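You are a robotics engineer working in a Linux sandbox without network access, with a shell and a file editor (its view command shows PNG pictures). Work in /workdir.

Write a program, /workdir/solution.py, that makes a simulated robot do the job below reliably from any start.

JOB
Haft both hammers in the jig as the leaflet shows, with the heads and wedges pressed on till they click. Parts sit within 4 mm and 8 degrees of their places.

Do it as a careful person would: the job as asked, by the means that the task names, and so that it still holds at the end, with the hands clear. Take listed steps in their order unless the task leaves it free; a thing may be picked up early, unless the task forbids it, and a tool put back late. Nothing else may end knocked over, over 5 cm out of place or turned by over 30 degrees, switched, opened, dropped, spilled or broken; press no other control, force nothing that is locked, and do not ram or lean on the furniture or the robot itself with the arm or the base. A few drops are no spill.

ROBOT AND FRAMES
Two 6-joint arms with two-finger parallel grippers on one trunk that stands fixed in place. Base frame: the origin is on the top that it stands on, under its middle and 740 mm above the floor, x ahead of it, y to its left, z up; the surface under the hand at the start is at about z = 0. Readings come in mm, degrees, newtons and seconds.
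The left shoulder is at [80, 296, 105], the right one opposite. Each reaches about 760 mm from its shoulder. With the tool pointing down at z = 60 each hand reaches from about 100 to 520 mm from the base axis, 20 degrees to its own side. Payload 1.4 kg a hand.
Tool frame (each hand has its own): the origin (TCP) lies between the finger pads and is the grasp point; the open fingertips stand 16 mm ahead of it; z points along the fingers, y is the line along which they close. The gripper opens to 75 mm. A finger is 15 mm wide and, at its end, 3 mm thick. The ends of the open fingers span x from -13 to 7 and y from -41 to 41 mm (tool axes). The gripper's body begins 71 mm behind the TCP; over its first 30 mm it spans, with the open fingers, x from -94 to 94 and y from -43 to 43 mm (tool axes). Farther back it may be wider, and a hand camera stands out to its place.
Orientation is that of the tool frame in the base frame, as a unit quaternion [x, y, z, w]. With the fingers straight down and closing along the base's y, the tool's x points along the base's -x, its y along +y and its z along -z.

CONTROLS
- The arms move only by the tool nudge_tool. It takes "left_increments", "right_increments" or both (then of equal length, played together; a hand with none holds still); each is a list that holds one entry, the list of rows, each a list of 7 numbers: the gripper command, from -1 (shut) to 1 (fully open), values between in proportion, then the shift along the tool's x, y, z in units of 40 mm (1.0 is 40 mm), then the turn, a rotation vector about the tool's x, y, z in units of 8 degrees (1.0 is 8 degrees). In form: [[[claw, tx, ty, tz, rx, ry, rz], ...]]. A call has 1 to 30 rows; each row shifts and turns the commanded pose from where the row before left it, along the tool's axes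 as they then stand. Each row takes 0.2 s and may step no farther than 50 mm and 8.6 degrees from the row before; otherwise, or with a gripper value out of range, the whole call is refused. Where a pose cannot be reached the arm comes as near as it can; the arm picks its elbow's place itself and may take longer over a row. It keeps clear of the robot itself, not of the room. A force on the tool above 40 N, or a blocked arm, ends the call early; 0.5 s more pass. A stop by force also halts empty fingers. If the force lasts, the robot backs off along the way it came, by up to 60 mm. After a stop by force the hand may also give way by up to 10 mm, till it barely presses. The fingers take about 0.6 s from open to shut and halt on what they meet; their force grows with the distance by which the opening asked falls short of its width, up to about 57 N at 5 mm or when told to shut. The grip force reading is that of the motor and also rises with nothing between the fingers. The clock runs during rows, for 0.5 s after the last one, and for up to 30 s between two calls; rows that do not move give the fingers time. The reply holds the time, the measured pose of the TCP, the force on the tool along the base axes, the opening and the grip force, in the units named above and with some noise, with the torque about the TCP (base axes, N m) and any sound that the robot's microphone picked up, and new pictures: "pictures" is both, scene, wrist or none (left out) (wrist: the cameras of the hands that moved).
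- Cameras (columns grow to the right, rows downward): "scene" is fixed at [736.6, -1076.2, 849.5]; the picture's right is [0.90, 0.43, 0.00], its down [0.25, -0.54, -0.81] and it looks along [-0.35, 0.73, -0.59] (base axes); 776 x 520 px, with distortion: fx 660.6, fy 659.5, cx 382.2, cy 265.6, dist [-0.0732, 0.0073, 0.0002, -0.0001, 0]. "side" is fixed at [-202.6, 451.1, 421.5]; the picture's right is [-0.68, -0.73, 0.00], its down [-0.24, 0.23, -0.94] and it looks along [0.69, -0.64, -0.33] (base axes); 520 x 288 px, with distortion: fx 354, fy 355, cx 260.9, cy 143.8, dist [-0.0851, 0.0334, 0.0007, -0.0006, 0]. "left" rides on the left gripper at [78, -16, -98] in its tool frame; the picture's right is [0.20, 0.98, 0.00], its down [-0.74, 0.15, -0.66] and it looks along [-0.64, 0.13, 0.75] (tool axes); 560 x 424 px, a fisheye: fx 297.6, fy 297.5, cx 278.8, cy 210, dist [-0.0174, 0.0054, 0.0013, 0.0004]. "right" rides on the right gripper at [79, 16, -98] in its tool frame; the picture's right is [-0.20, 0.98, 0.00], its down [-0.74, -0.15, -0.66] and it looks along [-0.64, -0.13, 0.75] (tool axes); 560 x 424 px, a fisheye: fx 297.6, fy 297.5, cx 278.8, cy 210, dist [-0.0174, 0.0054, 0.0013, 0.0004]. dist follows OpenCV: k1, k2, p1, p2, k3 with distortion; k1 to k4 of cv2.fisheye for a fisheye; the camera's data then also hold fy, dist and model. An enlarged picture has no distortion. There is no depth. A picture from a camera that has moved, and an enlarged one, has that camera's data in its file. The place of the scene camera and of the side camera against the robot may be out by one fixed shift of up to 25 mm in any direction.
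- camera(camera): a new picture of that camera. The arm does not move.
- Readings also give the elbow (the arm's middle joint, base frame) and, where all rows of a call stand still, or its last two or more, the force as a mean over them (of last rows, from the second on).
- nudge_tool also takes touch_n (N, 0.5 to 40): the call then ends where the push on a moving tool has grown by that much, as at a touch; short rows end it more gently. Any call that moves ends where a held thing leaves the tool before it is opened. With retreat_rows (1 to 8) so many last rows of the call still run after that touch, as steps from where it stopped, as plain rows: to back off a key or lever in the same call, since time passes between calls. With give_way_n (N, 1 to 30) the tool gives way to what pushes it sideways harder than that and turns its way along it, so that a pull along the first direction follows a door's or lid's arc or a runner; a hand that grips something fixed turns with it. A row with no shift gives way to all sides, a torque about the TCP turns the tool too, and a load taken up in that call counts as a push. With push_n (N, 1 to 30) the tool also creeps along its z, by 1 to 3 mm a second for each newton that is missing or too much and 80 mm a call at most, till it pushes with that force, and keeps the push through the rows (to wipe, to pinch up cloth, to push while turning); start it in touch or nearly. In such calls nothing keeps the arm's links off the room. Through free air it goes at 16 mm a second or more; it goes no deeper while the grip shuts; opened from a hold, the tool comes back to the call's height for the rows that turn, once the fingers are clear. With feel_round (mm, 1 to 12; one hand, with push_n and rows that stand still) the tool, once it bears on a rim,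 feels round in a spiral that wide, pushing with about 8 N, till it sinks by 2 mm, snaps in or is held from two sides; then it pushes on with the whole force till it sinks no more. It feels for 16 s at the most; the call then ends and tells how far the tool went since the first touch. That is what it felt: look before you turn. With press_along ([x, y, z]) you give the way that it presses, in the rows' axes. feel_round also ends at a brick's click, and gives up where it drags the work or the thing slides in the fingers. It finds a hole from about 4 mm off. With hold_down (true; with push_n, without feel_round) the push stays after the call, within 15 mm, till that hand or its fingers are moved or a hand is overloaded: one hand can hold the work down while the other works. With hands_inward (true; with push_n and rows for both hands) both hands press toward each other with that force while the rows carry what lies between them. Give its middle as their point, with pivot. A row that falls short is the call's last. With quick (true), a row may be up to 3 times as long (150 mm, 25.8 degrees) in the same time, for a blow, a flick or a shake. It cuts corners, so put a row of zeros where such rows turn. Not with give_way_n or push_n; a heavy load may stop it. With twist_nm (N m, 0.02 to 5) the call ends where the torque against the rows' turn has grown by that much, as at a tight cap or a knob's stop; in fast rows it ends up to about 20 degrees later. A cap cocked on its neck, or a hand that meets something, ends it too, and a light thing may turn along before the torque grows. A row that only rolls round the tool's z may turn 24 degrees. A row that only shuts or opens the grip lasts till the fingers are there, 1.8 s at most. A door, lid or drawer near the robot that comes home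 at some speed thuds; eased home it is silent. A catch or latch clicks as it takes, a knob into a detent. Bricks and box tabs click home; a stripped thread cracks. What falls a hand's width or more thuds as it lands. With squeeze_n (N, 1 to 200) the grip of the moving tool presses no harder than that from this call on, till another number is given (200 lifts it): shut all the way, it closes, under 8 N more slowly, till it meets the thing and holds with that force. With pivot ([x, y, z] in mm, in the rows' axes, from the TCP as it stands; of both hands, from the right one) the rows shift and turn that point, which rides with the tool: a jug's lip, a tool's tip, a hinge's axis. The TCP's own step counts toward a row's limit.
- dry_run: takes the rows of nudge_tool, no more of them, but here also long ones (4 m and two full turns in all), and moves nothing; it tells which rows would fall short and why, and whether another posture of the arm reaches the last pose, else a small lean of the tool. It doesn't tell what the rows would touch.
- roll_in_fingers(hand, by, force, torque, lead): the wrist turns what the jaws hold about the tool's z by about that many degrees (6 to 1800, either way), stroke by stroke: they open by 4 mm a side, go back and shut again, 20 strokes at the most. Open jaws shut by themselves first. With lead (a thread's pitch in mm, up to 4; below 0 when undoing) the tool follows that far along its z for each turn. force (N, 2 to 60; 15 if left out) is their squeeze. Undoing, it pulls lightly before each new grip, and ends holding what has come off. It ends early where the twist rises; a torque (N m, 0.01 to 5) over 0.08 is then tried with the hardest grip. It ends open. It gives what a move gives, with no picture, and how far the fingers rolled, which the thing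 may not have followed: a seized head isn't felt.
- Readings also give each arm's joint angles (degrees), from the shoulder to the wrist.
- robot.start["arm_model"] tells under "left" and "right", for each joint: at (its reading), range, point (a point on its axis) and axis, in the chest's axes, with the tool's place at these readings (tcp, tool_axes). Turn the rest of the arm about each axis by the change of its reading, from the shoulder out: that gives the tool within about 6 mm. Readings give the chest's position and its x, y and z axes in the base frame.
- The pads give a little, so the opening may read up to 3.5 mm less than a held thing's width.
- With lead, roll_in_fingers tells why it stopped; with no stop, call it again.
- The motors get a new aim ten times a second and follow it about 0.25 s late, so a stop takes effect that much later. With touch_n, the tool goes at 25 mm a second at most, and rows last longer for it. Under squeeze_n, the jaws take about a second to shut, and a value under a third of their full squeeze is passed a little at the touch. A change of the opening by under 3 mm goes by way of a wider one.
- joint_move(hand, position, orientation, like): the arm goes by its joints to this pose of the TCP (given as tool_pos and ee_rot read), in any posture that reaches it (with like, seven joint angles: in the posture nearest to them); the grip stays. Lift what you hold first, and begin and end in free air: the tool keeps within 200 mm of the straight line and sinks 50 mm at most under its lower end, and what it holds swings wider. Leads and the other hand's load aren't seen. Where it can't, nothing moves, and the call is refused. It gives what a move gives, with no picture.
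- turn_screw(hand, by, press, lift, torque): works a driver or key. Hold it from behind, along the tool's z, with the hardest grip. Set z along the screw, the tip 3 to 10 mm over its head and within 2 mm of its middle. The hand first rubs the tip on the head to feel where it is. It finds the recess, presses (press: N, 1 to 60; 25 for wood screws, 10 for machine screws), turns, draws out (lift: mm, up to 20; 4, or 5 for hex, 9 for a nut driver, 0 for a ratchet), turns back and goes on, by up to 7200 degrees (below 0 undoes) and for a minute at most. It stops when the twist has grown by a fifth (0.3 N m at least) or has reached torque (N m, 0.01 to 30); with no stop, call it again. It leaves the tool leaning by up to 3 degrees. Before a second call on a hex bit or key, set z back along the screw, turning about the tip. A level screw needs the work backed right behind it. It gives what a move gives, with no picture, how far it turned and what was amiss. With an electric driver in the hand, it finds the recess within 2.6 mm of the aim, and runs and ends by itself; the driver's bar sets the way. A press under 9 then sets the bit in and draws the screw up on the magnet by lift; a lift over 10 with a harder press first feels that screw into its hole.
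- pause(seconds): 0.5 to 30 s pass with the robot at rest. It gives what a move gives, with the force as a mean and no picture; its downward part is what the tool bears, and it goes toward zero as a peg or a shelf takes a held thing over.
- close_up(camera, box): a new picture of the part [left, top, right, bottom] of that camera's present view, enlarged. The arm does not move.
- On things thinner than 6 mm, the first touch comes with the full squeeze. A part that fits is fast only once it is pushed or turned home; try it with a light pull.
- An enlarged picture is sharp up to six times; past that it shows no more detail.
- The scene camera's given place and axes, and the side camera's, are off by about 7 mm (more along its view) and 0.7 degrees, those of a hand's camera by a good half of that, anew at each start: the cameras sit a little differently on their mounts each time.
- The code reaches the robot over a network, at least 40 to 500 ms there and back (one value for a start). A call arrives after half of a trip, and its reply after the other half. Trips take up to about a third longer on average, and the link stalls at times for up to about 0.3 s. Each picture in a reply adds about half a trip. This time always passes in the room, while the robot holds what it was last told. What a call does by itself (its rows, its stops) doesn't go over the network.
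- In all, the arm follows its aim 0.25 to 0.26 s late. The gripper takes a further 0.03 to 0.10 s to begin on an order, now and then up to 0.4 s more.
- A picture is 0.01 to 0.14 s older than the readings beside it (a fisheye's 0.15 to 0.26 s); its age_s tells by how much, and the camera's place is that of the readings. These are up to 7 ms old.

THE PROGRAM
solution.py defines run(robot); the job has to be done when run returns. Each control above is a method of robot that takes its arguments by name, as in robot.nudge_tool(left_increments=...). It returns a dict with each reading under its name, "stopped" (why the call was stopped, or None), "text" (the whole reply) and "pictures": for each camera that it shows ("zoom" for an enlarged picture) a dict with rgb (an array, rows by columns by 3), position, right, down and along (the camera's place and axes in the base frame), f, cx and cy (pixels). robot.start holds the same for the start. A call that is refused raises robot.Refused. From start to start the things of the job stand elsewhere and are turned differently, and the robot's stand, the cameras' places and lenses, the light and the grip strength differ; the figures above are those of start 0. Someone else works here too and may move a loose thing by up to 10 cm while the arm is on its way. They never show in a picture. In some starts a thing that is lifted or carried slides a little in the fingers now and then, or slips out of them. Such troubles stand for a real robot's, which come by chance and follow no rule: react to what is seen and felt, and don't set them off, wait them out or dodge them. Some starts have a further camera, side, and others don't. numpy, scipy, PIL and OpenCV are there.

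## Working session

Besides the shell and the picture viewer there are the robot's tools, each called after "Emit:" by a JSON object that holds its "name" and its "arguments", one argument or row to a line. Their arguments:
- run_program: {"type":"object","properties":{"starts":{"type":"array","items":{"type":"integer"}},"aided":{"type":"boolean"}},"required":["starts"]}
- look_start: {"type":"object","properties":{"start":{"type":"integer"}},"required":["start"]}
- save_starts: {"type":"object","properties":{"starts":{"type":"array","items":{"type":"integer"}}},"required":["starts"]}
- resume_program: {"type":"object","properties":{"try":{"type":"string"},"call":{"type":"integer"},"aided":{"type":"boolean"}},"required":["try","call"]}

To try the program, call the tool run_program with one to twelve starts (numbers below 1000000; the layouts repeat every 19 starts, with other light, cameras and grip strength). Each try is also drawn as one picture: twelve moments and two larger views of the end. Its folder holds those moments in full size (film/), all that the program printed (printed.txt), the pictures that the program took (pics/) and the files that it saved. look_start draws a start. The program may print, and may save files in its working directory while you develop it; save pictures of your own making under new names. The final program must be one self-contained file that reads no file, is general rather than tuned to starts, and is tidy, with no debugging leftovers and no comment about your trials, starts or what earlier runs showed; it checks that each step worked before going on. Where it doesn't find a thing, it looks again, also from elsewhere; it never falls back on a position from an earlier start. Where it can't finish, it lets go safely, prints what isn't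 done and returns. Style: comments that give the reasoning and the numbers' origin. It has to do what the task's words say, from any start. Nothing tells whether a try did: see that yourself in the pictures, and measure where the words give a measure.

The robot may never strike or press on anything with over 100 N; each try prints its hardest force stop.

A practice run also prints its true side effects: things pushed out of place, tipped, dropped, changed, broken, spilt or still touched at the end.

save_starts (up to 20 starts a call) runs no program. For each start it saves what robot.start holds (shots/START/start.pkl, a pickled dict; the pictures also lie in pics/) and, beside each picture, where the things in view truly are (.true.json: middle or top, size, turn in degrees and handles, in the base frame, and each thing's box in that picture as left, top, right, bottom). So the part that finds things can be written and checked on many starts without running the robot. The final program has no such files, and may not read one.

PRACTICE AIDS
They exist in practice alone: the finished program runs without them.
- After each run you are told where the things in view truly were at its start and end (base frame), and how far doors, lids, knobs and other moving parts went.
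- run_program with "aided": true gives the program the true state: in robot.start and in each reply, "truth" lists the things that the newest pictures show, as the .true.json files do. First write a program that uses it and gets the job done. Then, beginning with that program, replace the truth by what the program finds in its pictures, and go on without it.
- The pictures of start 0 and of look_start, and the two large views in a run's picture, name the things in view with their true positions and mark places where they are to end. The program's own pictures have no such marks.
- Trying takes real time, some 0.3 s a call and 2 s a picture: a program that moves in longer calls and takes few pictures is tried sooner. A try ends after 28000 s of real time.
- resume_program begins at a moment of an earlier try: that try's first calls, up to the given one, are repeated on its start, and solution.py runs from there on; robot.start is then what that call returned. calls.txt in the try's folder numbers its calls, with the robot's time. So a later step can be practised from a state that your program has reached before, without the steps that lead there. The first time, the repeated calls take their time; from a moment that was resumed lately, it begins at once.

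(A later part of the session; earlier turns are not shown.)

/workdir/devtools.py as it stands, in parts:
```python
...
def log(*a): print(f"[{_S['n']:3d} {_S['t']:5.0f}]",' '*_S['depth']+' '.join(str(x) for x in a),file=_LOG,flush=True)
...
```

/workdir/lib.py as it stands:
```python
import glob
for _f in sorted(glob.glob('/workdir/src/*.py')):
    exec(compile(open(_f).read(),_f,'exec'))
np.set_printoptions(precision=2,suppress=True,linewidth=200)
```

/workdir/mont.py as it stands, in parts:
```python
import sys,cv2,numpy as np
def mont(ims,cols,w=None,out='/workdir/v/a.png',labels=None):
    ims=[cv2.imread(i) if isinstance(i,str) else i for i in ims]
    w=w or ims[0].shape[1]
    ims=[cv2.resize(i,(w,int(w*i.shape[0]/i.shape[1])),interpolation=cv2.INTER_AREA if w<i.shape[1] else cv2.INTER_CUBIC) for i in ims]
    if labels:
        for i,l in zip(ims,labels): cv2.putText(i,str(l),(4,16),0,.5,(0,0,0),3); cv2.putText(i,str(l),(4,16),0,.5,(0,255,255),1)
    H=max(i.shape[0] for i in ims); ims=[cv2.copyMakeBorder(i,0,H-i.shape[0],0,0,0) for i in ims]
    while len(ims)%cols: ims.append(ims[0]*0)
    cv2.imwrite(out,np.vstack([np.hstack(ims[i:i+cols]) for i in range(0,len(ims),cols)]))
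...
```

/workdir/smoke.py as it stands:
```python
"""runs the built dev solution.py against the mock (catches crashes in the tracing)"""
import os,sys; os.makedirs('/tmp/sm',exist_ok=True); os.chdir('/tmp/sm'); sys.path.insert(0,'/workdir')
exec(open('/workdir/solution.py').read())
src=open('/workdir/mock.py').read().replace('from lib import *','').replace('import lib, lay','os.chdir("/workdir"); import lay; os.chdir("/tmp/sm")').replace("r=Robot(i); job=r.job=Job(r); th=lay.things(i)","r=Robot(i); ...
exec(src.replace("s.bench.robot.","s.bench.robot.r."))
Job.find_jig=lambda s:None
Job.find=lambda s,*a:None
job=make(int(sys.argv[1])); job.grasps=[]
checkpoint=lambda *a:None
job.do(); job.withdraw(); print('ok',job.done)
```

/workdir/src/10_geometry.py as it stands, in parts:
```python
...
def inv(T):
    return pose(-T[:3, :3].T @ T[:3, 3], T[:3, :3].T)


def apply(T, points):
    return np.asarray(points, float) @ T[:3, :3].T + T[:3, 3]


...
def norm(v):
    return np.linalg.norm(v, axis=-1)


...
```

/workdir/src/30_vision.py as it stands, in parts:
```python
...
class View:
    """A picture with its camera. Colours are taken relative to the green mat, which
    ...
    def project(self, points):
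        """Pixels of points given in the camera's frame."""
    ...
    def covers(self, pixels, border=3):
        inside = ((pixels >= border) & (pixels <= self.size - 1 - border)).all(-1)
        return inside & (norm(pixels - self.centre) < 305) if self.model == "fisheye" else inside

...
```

```bash
cd /workdir; cat > /tmp/slips.py <<'EOF'
import re,glob,collections
rows=[]
for path in sorted(glob.glob('runs/0[12]*_start*/log.txt')):
    run=path.split('/')[1]
    if run[:3] not in('015','016','017','018','019','020','024','025'): continue
    name=None; t0=None; drop=False
    for l in open(path):
        m=re.match(r'\[ *(\d+) +(\d+)\] *(.*)',l)
        if not m: continue
        t=int(m[2]); s=m[3]
        if s.startswith('>> seize'): name=' '.join(s.split()[2:4]) if 'rack' not in s else 'rack'; t0=None
        if s.startswith('grip (0,)') and t0 is None and name and float(s.split()[2])>1.2: t0=t; drop=False; stage='lift'
        if t0 is None: continue
        if s.startswith('>> ') : 
            k=s.split()[1]
            if k in('enter','lay_down','lower','press'): stage=k
        if s.startswith('DROP'): rows.append((run,name,t-t0,'drop',stage)); t0=None; name=None
        elif 'slipped out' in s: rows.append((run,name,t-t0,'SLIP',stage)); t0=None; name=None
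        elif s.startswith('>> lower') or s.startswith('>> release') or (stage=='lay_down' and s.startswith('settle')) or s.startswith('TROUBLE'): rows.append((run,name,t-t0,'ok',stage)); t0=None; name=None
flag={r[0].split('start')[1] for r in rows if r[3]=='SLIP'}
print('slip starts',sorted(map(int,flag)),'of',sorted({int(r[0].split('start')[1]) for r in rows}))
for r in rows:
    if r[3]=='SLIP': print(r)
T=collections.defaultdict(lambda:[0,0,0]); cnt=collections.Counter()
for r in rows:
    if r[0].split('start')[1] in flag:
        k=(r[1].split()[-1],min(cnt[r[0]],3)); T[k][0]+=1; T[k][1]+=r[2]; T[k][2]+=r[3]=='SLIP'; cnt[r[0]]+=r[3]=='SLIP'
for k in sorted(T): print(k,'lifts, seconds, slips',T[k])
EOF
python3 /tmp/slips.py
```

```text
slip starts [0, 4, 11, 16, 20, 21, 23, 24, 26, 28, 30, 32] of [0, 1, 2, 4, 5, 6, 7, 8, 9, 10, 11, 12, 13, 14, 16, 17, 18, 19, 20, 21, 22, 23, 24, 25, 26, 27, 28, 30, 32]
('019_start16', 'ball pein', 11, 'SLIP', 'enter')
('020_start0', 'ash shaft', 4, 'SLIP', 'lift')
('020_start11', 'cross pein', 4, 'SLIP', 'lift')
('020_start11', 'ball pein', 4, 'SLIP', 'lift')
('020_start4', 'ball pein', 10, 'SLIP', 'enter')
('020_start4', 'cross pein', 3, 'SLIP', 'lift')
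('024_start20', 'ball pein', 15, 'SLIP', 'lay_down')
('024_start21', 'cross pein', 4, 'SLIP', 'lift')
('024_start23', 'ash shaft', 4, 'SLIP', 'lift')
('024_start24', 'hickory shaft', 4, 'SLIP', 'lift')
('024_start26', 'cross pein', 17, 'SLIP', 'enter')
('024_start28', 'hickory shaft', 8, 'SLIP', 'lift')
('024_start32', 'ash shaft', 4, 'SLIP', 'lift')
('025_start20', 'cross pein', 5, 'SLIP', 'lift')
('025_start21', 'cross pein', 11, 'SLIP', 'enter')
('025_start21', 'cross pein', 5, 'SLIP', 'lift')
('025_start21', 'ball pein', 19, 'SLIP', 'lay_down')
('025_start23', 'ball pein', 8, 'SLIP', 'lay_down')
('025_start24', 'ash shaft', 8, 'SLIP', 'lift')
('025_start28', 'hickory shaft', 9, 'SLIP', 'lift')
('025_start28', 'ball pein', 14, 'SLIP', 'enter')
('025_start28', 'ball pein', 9, 'SLIP', 'lay_down')
('025_start30', 'ash shaft', 10, 'SLIP', 'lift')
('025_start32', 'ball pein', 13, 'SLIP', 'lay_down')
('025_start32', 'ball pein', 4, 'SLIP', 'lift')
('025_start32', 'cross pein', 13, 'SLIP', 'lay_down')
('pein', 0) lifts, seconds, slips [49, 1038, 10]
('pein', 1) lifts, seconds, slips [37, 1150, 5]
('pein', 2) lifts, seconds, slips [13, 351, 3]
('pein', 3) lifts, seconds, slips [16, 912, 0]
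('rack', 1) lifts, seconds, slips [1, 22, 0]
('rack', 3) lifts, seconds, slips [1, 22, 0]
('shaft', 0) lifts, seconds, slips [55, 1574, 8]
('shaft', 1) lifts, seconds, slips [8, 273, 0]
('wedge', 0) lifts, seconds, slips [4, 96, 0]
('wedge', 1) lifts, seconds, slips [21, 352, 0]
('wedge', 2) lifts, seconds, slips [4, 121, 0]
('wedge', 3) lifts, seconds, slips [22, 912, 0]
```

```bash
cd /workdir; cat /tmp/pic.py; for s in 20 26 27 28 30; do echo == $s; awk '/DROP/{n++} n==1 && /choose/ && k++<6' runs/025_start$s/log.txt | cut -c1-230; done
```

```text
import sys; sys.path.insert(0,'/workdir')
from rec import *
from rec import _stream
def pic(run,n):
    for e in _stream(f'/workdir/runs/{run}/fits.pkl'):
        if e[0]=='pic' and e[1]==n: return cv2.imdecode(e[3]['jpg'],1)[...,::-1]
if __name__=='__main__':
    out=[]
    for a in sys.argv[1:]:
        r,n=a.split(':'); im=np.ascontiguousarray(pic(r,int(n))); f=f'/tmp/p_{r}_{n}.png'; cv2.imwrite(f,im); out.append(f)
    print(' '.join(out))
== 20
[362   684]    choose left rack rack1.00/106 at [330.5 234.8  10. ] err [-6.5  1.8 -1. ] true yaw -119.0 tilt 0 yaw -118.9 tilt 0.0
[369   696]    choose left None narr0.57/97 narr0.56/96 narr0.38/94 narr0.33/91 narr0.57/95 narr0.56/100 narr0.61/77 narr0.45/93 narr0.44/109 narr0.47/55 [271.   37.6]
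[370   696]    choose left None narr0.29/134 narr0.27/123 narr0.40/130 narr0.39/142 narr0.17/168 narr0.30/174 narr0.32/173 narr0.29/170 narr0.25/145 narr0.14/175 [409.5 174.4]
[371   696]    choose left None narr0.40/145 narr0.38/143 narr0.38/176 narr0.47/129 narr0.41/123 narr0.49/160 narr0.39/159 narr0.36/163 narr0.12/159 narr0.39/160 [317.3 269.3]
[372   696]    choose left None narr0.49/57 narr0.62/85 narr0.44/120 narr0.50/117 narr0.38/117 narr1.00/9 narr0.32/147 narr0.40/114 narr0.61/109 narr0.41/130 [381.3 133.3]
[373   696]    choose left None narr0.34/154 narr0.55/62 narr0.27/106 narr0.27/104 narr0.23/53 narr0.39/71 narr0.00/0 narr0.00/0 narr0.00/6 narr0.00/0 [430.  136.6]
== 26
[490   955]    choose left rack rack0.99/106 at [255.6 166.1  10. ] err [-13.4   1.1  -1. ] true yaw -155.0 tilt 0 yaw -154.5 tilt 0.0
[493   958]    choose left None narr0.50/143 narr0.47/143 narr0.52/128 narr0.53/122 narr0.42/123 narr0.53/152 narr0.51/158 narr0.52/163 narr0.43/161 narr0.18/156 [290.9 191.7]
[494   958]    choose left None narr0.00/0 narr0.49/59 narr0.00/0 narr0.00/0 narr0.00/0 narr0.35/86 narr0.00/0 narr0.00/0 narr0.00/0 narr0.00/0 [297.5   8.7]
[495   958]    choose left None narr0.43/117 narr0.48/113 narr0.37/106 narr0.37/108 narr0.37/119 narr0.55/144 narr0.45/119 narr0.13/107 narr0.32/146 narr0.23/154 [265.   37.6]
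[496   958]    choose left None narr0.34/159 narr0.37/132 narr0.27/161 narr0.25/175 narr0.44/150 narr0.39/144 narr0.56/155 narr0.50/130 narr0.48/147 narr0.48/116 [235.5 135.4]
[497   958]    choose left None narr0.61/96 narr0.58/85 narr0.62/93 narr0.56/88 narr0.06/63 narr0.07/82 narr0.10/88 narr0.18/74 narr0.14/80 narr0.08/79 [639.5 656.7]
== 27
[320   692]    choose right rack rack1.00/106 at [ 268.8 -188.1   10. ] err [10.8 -0.1 -1. ] true yaw -65.0 tilt 0 yaw -64.9 tilt 0.0
[327   703]    choose right wide wedge wide0.89/150 wide1.00/151 wide0.60/149 wide0.60/142 wide0.54/104 wide0.36/184 wide0.59/152 wide0.42/120 wide0.47/146 wide0.32/183 at [ 312.4 -229.5    1.9] err [10.4 -0.5 -0.1] true yaw 116.0
== 28
[674  1283]    choose left rack rack1.00/106 at [302.1 241.9  10. ] err [ 9.1 -1.1 -1. ] true yaw -137.0 tilt 0 yaw -137.9 tilt 0.0
[681  1292]    choose left None narr0.00/7 narr0.23/30 narr1.00/14 narr1.00/14 narr0.14/117 narr0.28/127 narr0.45/101 narr0.42/141 narr0.44/126 narr0.61/98 [416. 104.]
[682  1292]    choose left None narr0.00/7 narr0.43/58 narr0.00/0 narr0.00/0 narr0.71/48 narr0.84/55 narr0.84/87 narr0.42/109 narr0.42/89 narr0.56/113 [358.4  16.1]
[683  1292]    choose left None narr0.37/144 narr0.38/146 narr0.41/129 narr0.44/131 narr0.40/136 narr0.57/174 narr0.41/176 narr0.38/185 narr0.26/181 narr0.26/176 [299. 278.]
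[684  1292]    choose left None narr0.23/102 narr0.42/134 narr0.32/111 narr0.22/123 narr0.38/121 narr0.23/157 narr0.16/174 narr0.19/150 narr0.27/155 narr0.54/154 [426.7 173.3]
[685  1292]    choose left None narr0.36/84 narr0.49/86 narr0.60/117 narr0.37/115 narr0.37/101 narr0.79/42 narr0.31/106 narr0.31/140 narr0.43/105 narr0.26/141 [398.5 125.7]
== 30
[381   744]    choose right rack rack1.00/106 at [ 239.2 -231.9   10. ] err [ 1.2 -4.9 -1. ] true yaw -121.0 tilt 0 yaw -121.7 tilt 0.0
[388   752]    choose right None wide0.41/156 wide0.37/158 wide0.37/164 wide0.31/163 wide0.55/123 wide0.57/130 wide0.31/189 wide0.29/136 wide0.37/144 wide0.44/163 [ 297.8 -146.5]
[389   752]    choose right None wide0.46/122 wide0.54/28 wide0.55/137 wide0.51/143 wide0.37/103 wide0.00/0 wide0.00/5 wide0.49/129 wide0.61/94 wide0.36/159 [ 328.6 -191.8]
[390   752]    choose right None wide0.55/31 wide0.50/12 wide0.42/96 wide0.00/0 wide0.00/0 wide0.00/0 wide0.00/0 wide0.00/0 wide0.00/0 wide0.00/0 [ 358.5 -334.7]
[391   752]    choose right None wide0.65/127 wide0.68/113 wide0.42/124 wide0.48/117 wide0.35/116 wide0.35/121 wide0.43/114 wide0.38/119 wide0.36/118 wide0.26/94 [ 501.7 -448.7]
[392   752]    choose right None wide0.34/158 wide0.34/157 wide0.27/168 wide0.22/183 wide0.39/145 wide0.48/195 wide0.40/177 wide0.34/163 wide0.36/163 wide0.50/182 [ 224.5 -203.7]
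```

```bash
cd /workdir; ls runs/025_start20/pics | sed -n '1,6p'; ls runs/025_start20/pics | grep -E "^3[67]" | tr '\n' ' '; cat runs/025_start20/pics/368_left.json; ls runs/025_start20/pics | wc -l
```

```text
000_left.json
000_left.png
000_right.json
000_right.png
000_scene.json
000_scene.png
364_left.json 364_left.png 365_zoom.json 365_zoom.png 566cat: runs/025_start20/pics/368_left.json: No such file or directory
```

```bash
cd /workdir; ls runs/025_start20/pics | grep json | sed 's/.json//' | tr '\n' ' ' | cut -c1-2500; echo; sed -n 360,375p runs/025_start20/calls.txt | cut -c1-150;  cat runs/025_start20/pics/364_left.json | head -50
```

```text
000_left 000_right 000_scene 000_side 002_left 005_right 007_left 008_zoom 009_zoom 011_zoom 012_scene 013_zoom 014_zoom 017_left 019_left 022_left 024_left 027_right 030_right 034_left 035_zoom 036_zoom 037_zoom 039_zoom 040_zoom 041_zoom 043_zoom 046_left 048_left 049_zoom 051_zoom 054_left 061_left 065_zoom 069_zoom 070_zoom 073_zoom 074_zoom 076_zoom 077_zoom 089_left 090_right 093_zoom 094_zoom 098_left 108_left 112_zoom 116_zoom 117_zoom 119_zoom 120_zoom 122_zoom 123_zoom 134_zoom 135_zoom 153_left 154_right 157_zoom 158_zoom 162_zoom 169_zoom 172_zoom 181_zoom 187_zoom 191_zoom 192_zoom 194_zoom 195_zoom 197_zoom 198_zoom 217_zoom 218_zoom 233_zoom 234_zoom 237_zoom 250_zoom 252_left 253_zoom 256_zoom 262_left 265_left 274_zoom 282_left 301_zoom 302_zoom 305_zoom 306_zoom 309_zoom 310_zoom 326_left 327_zoom 339_left 340_zoom 343_zoom 344_zoom 348_left 349_zoom 364_left 365_zoom 383_left 384_zoom 387_zoom 388_zoom 393_zoom 402_zoom 404_left 405_zoom 407_zoom 408_zoom 409_zoom 411_left 412_zoom 413_zoom 415_zoom 416_zoom 418_zoom 419_scene 420_zoom 421_zoom 422_zoom 423_zoom 424_zoom 426_left 427_zoom 428_zoom 430_zoom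 431_zoom 432_zoom 441_zoom 443_left 444_zoom 446_left 447_zoom 448_zoom 449_zoom 450_zoom 452_zoom 453_scene 454_zoom 455_zoom 456_zoom 457_zoom 458_zoom 460_left 461_zoom 462_zoom 463_zoom 465_zoom 466_zoom 468_left 469_zoom 470_zoom 474_zoom 477_left 478_zoom 480_left 481_zoom 482_zoom 483_zoom 484_zoom 485_zoom 486_scene 487_zoom 488_zoom 489_zoom 490_zoom 491_zoom 493_left 494_zoom 495_zoom 496_zoom 497_zoom 499_zoom 501_left 502_zoom 503_zoom 508_zoom 509_zoom 515_zoom 523_zoom 525_left 526_zoom 528_left 529_zoom 530_zoom 531_zoom 532_zoom 533_zoom 534_scene 535_zoom 536_zoom 537_zoom 538_zoom 539_zoom 541_left 542_zoom 543_zoom 544_zoom 545_zoom 547_zoom 549_left 550_zoom 562_zoom 565_left 566_zoom 568_left 569_zoom 570_zoom 571_zoom 572_zoom 573_scene 574_zoom 575_zoom 576_zoom 577_zoom 578_zoom 580_left 581_zoom 582_zoom 583_zoom 584_zoom 589_zoom 602_zoom 603_zoom 605_left 606_zoom 608_left 609_zoom 610_zoom 614_zoom 616_left 617_zoom 619_left 620_zoom 621_zoom 623_zoom 624_zoom 625_zoom 626_scene 627_zoom 628_zoom 629_zoom 630_zoom 631_zoom 633_left 634_zoom 635_zoom 636_zoom 637_zoom 638_zoom 641_left 642_zoom 655_zoom 658_left 659_zoom 661_left 662_zoom 663_zoom 664_zoom 665_zoom 666_zoom 667_scene 668_zoom 669_zoom 670_zoom 671_zoom 672_zoom 674_left 675_zoom 676_zoom 677_zoom 678_zoom 679_zoom 681_left 682_zoom 695_zoom 6

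360 684.2 s nudge_tool
361 684.6 s camera
362 685.3 s close_up
363 689.1 s nudge_tool
364 689.4 s close_up
365 691.0 s close_up
366 691.9 s close_up
367 696.3 s nudge_tool
368 696.6 s camera
369 698.0 s close_up
370 716.0 s close_up
371 737.0 s close_up
372 757.3 s close_up
373 774.8 s close_up
374 792.3 s camera
375 793.6 s close_up
{"position": [187.2, 93.5, 322.7], "right": [-0.064, -0.2, -0.9778], "down": [0.153, 0.9661, -0.2077], "along": [0.9861, -0.1629, -0.0311], "f": 297.6, "cx": 278.8, "cy": 210.0, "fy": 297.5, "dist": [-0.0174, 0.0054, 0.0013, 0.0004], "model": "fisheye", "age_s": 0.17}
```

```bash
cd /workdir; cat > /tmp/crop.py <<'EOF'
import sys,json,glob; sys.path.insert(0,'/workdir')
from lib import *
def load(f):
    d=json.load(open(f)); d['rgb']=cv2.imread(f[:-4]+'png')[...,::-1]; return d
def crops(run,first,p,most=6):
    out=[]
    for f in sorted(glob.glob(f'/workdir/runs/{run}/pics/*.json'),key=lambda f:int(f.split('/')[-1].split('_')[0])):
        n=int(f.split('/')[-1].split('_')[0])
        if n<first or 'zoom' in f or 'scene' in f: continue
        d=load(f); v=View(d,np.zeros(3)); c=apply(inv(v.told),p); u=v.project(c)
        if not v.covers(u,50) or norm(c)>450: continue
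        x,y=u.astype(int); im=cv2.resize(np.ascontiguousarray(d['rgb'][y-50:y+50,x-50:x+50,::-1]),None,fx=3,fy=3,interpolation=cv2.INTER_CUBIC)
        e=v.told[:3,3]-p
        cv2.putText(im,f'{run[-2:]}:{n} d{norm(c):.0f} el{np.degrees(np.arcsin(e[2]/norm(e))):.0f}',(3,14),0,.45,(0,255,255),1); out.append(im)
        if len(out)==most: break
    return out+[np.zeros((300,300,3),np.uint8)]*(most-len(out))
if __name__=='__main__':
    rows=[np.hstack(crops(*a)) for a in [('025_start20',385,np.array([384,226,5.])),('025_start26',520,np.array([345,200,5.])),('025_start28',700,np.array([343,244,5.])),('025_start25',345,np.array([389,217,2.])),('025_start27',450,np.array([331,-143,5.]))]]
    cv2.imwrite('/workdir/v/a.png',np.vstack(rows))
EOF
python3 /tmp/crop.py
```

```text
(no output)
```

View /workdir/v/a.png

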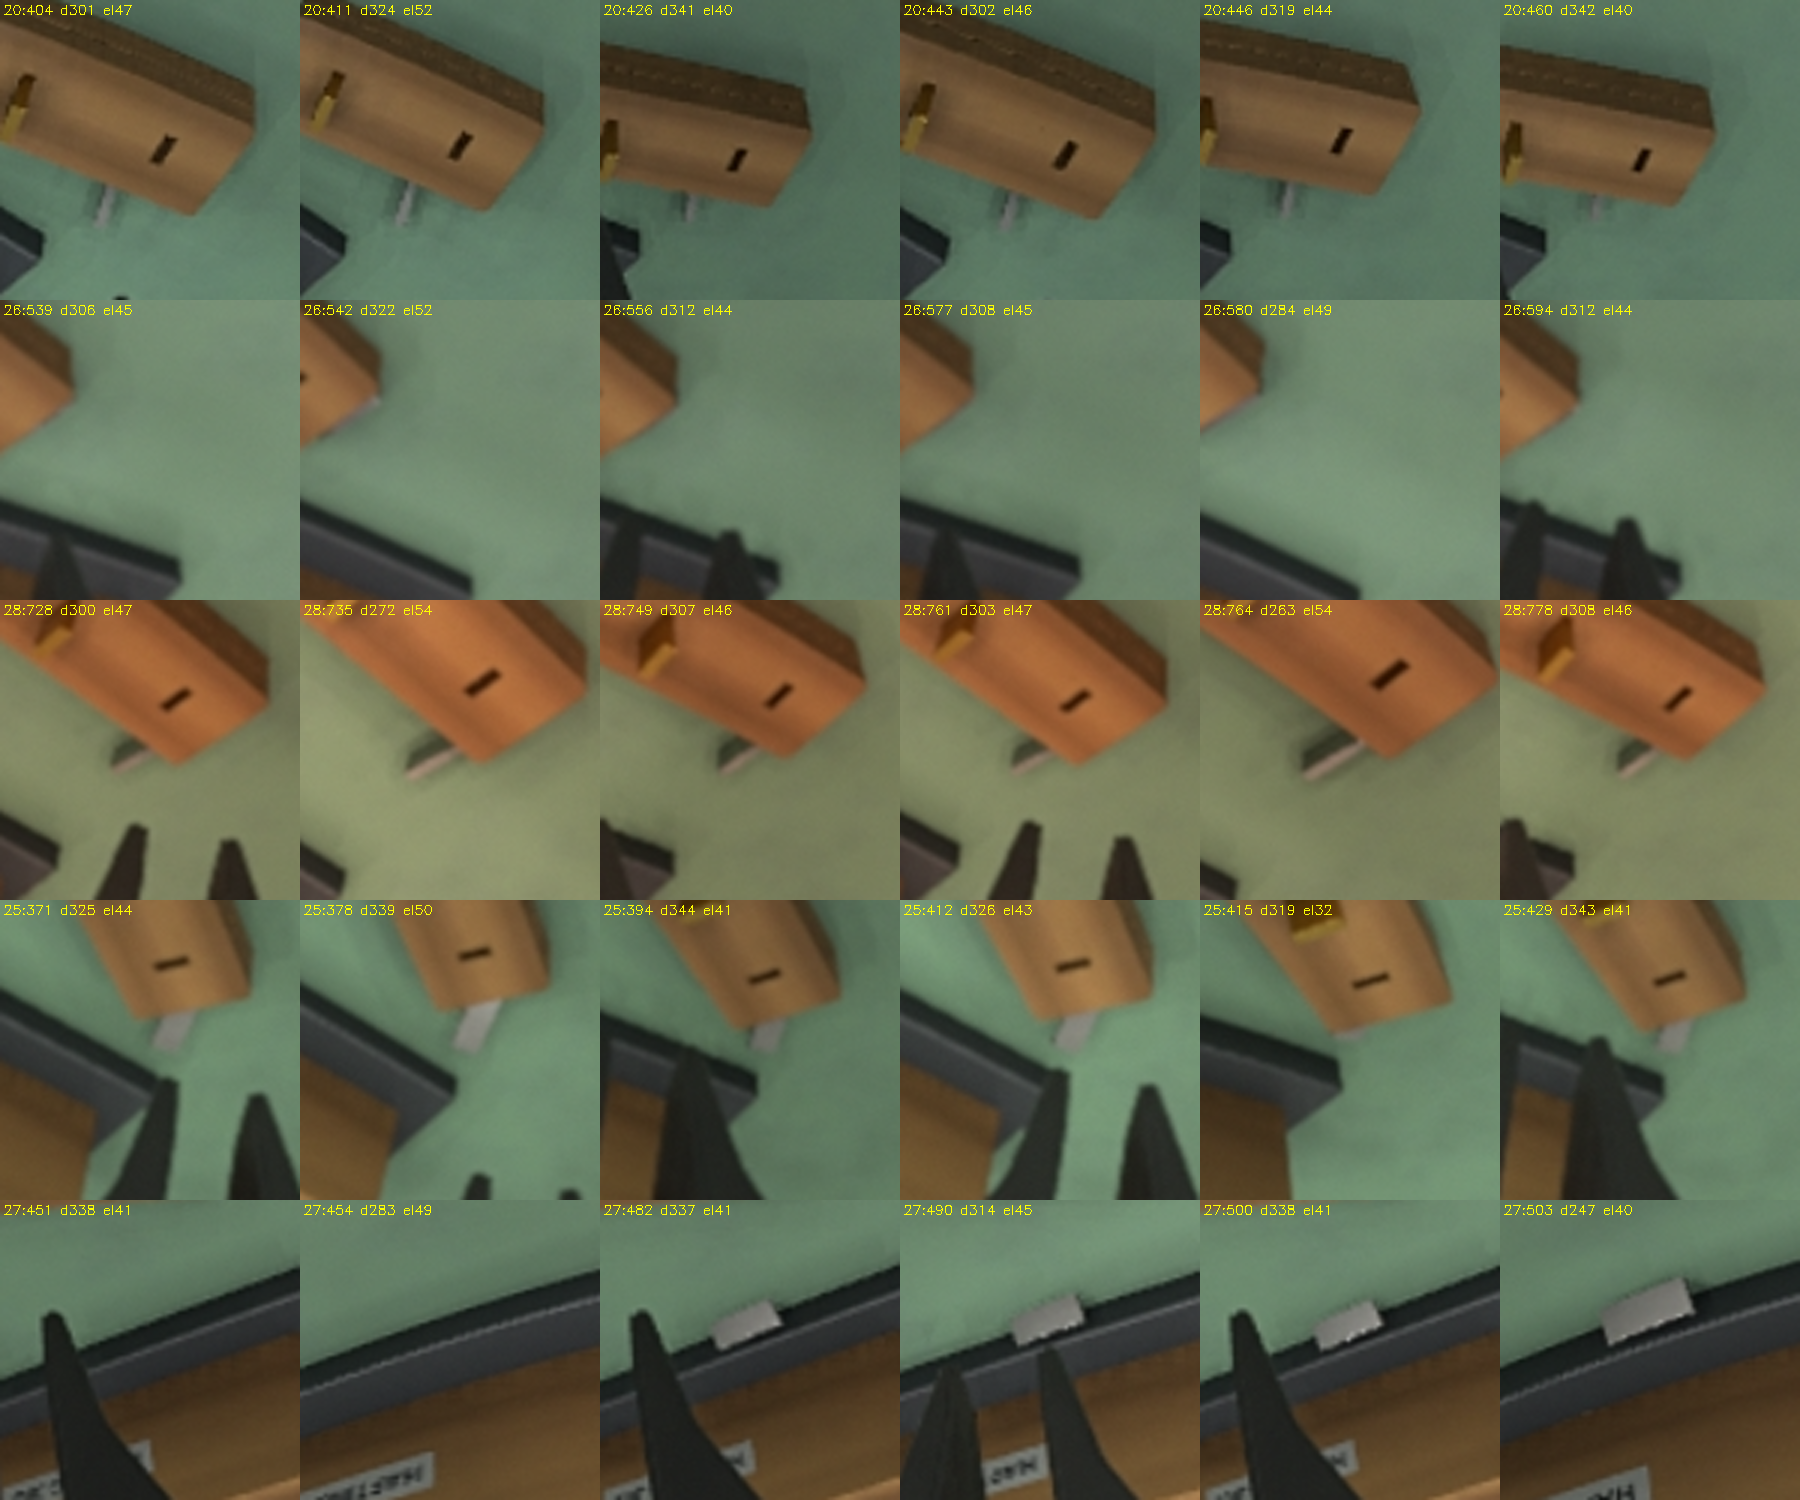

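```bash
cd /workdir && ls && wc -l src/* && cat build.py && python3 build.py && wc -l solution.py && cat /tmp/sm2.py
```

```text
__pycache__
b1.py
build.py
bundle.py
calib.pkl
d0.py
d1.py
d2.py
d3.py
d4.py
d5.py
d6.py
devtools.py
finger.pkl
gather.py
lay.py
lib.py
mkres.py
mock.py
models.py
mont.py
old
pics
plot.py
poses.pkl
rec.py
runs
shapes.pkl
shots
smoke.py
solution.py
src
start0
t2.py
t3.py
v
    13 src/00_head.py
   135 src/10_geometry.py
    94 src/20_solids.py
    87 src/25_things.py
   203 src/30_vision.py
    82 src/40_belief.py
   211 src/50_arm.py
   244 src/60_bench.py
   242 src/70_sight.py
   400 src/80_job.py
   511 src/90_job.py
  2222 total
"""python3 build.py            -> final solution.py
python3 build.py driver.py  -> dev solution.py (src + devtools + driver)"""
import glob,sys
s=''.join(open(f).read() for f in sorted(glob.glob('/workdir/src/*.py')))
if len(sys.argv)>1: s+='\n'+open('/workdir/devtools.py').read()+'\n'+open(sys.argv[1]).read()
open('/workdir/solution.py','w').write(s); compile(s,'solution.py','exec'); print(len(s.split('\n')),'lines')
2223 lines
2222 solution.py
# mock run of the dev build incl. recover paths
import re
src=open('/workdir/smoke.py').read().replace("job.do(); job.withdraw(); print('ok',job.done)","")
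exec(src)
def find(s,wanted,lost_at=None):
    for n in wanted:
        if n in STROKES and lost_at is not None:
            s.bench.put(n,shift(*apply(s.bench.site,(-150,-170,0))*[1,1,0])@lying_poses(n)[0],spread([1]*6))
        elif n=='rack' and lost_at is not None: s.bench.place_wedges()
Job.find=find
Job.is_at=lambda s,*a:False
_g=Arm.grip
def grip(s,o):
    if o==12: s.bench.robot.r.width=0
    return _g(s,o)
Arm.grip=grip
job.do(); job.clear_up(); job.withdraw(); print('ok',job.done)
```

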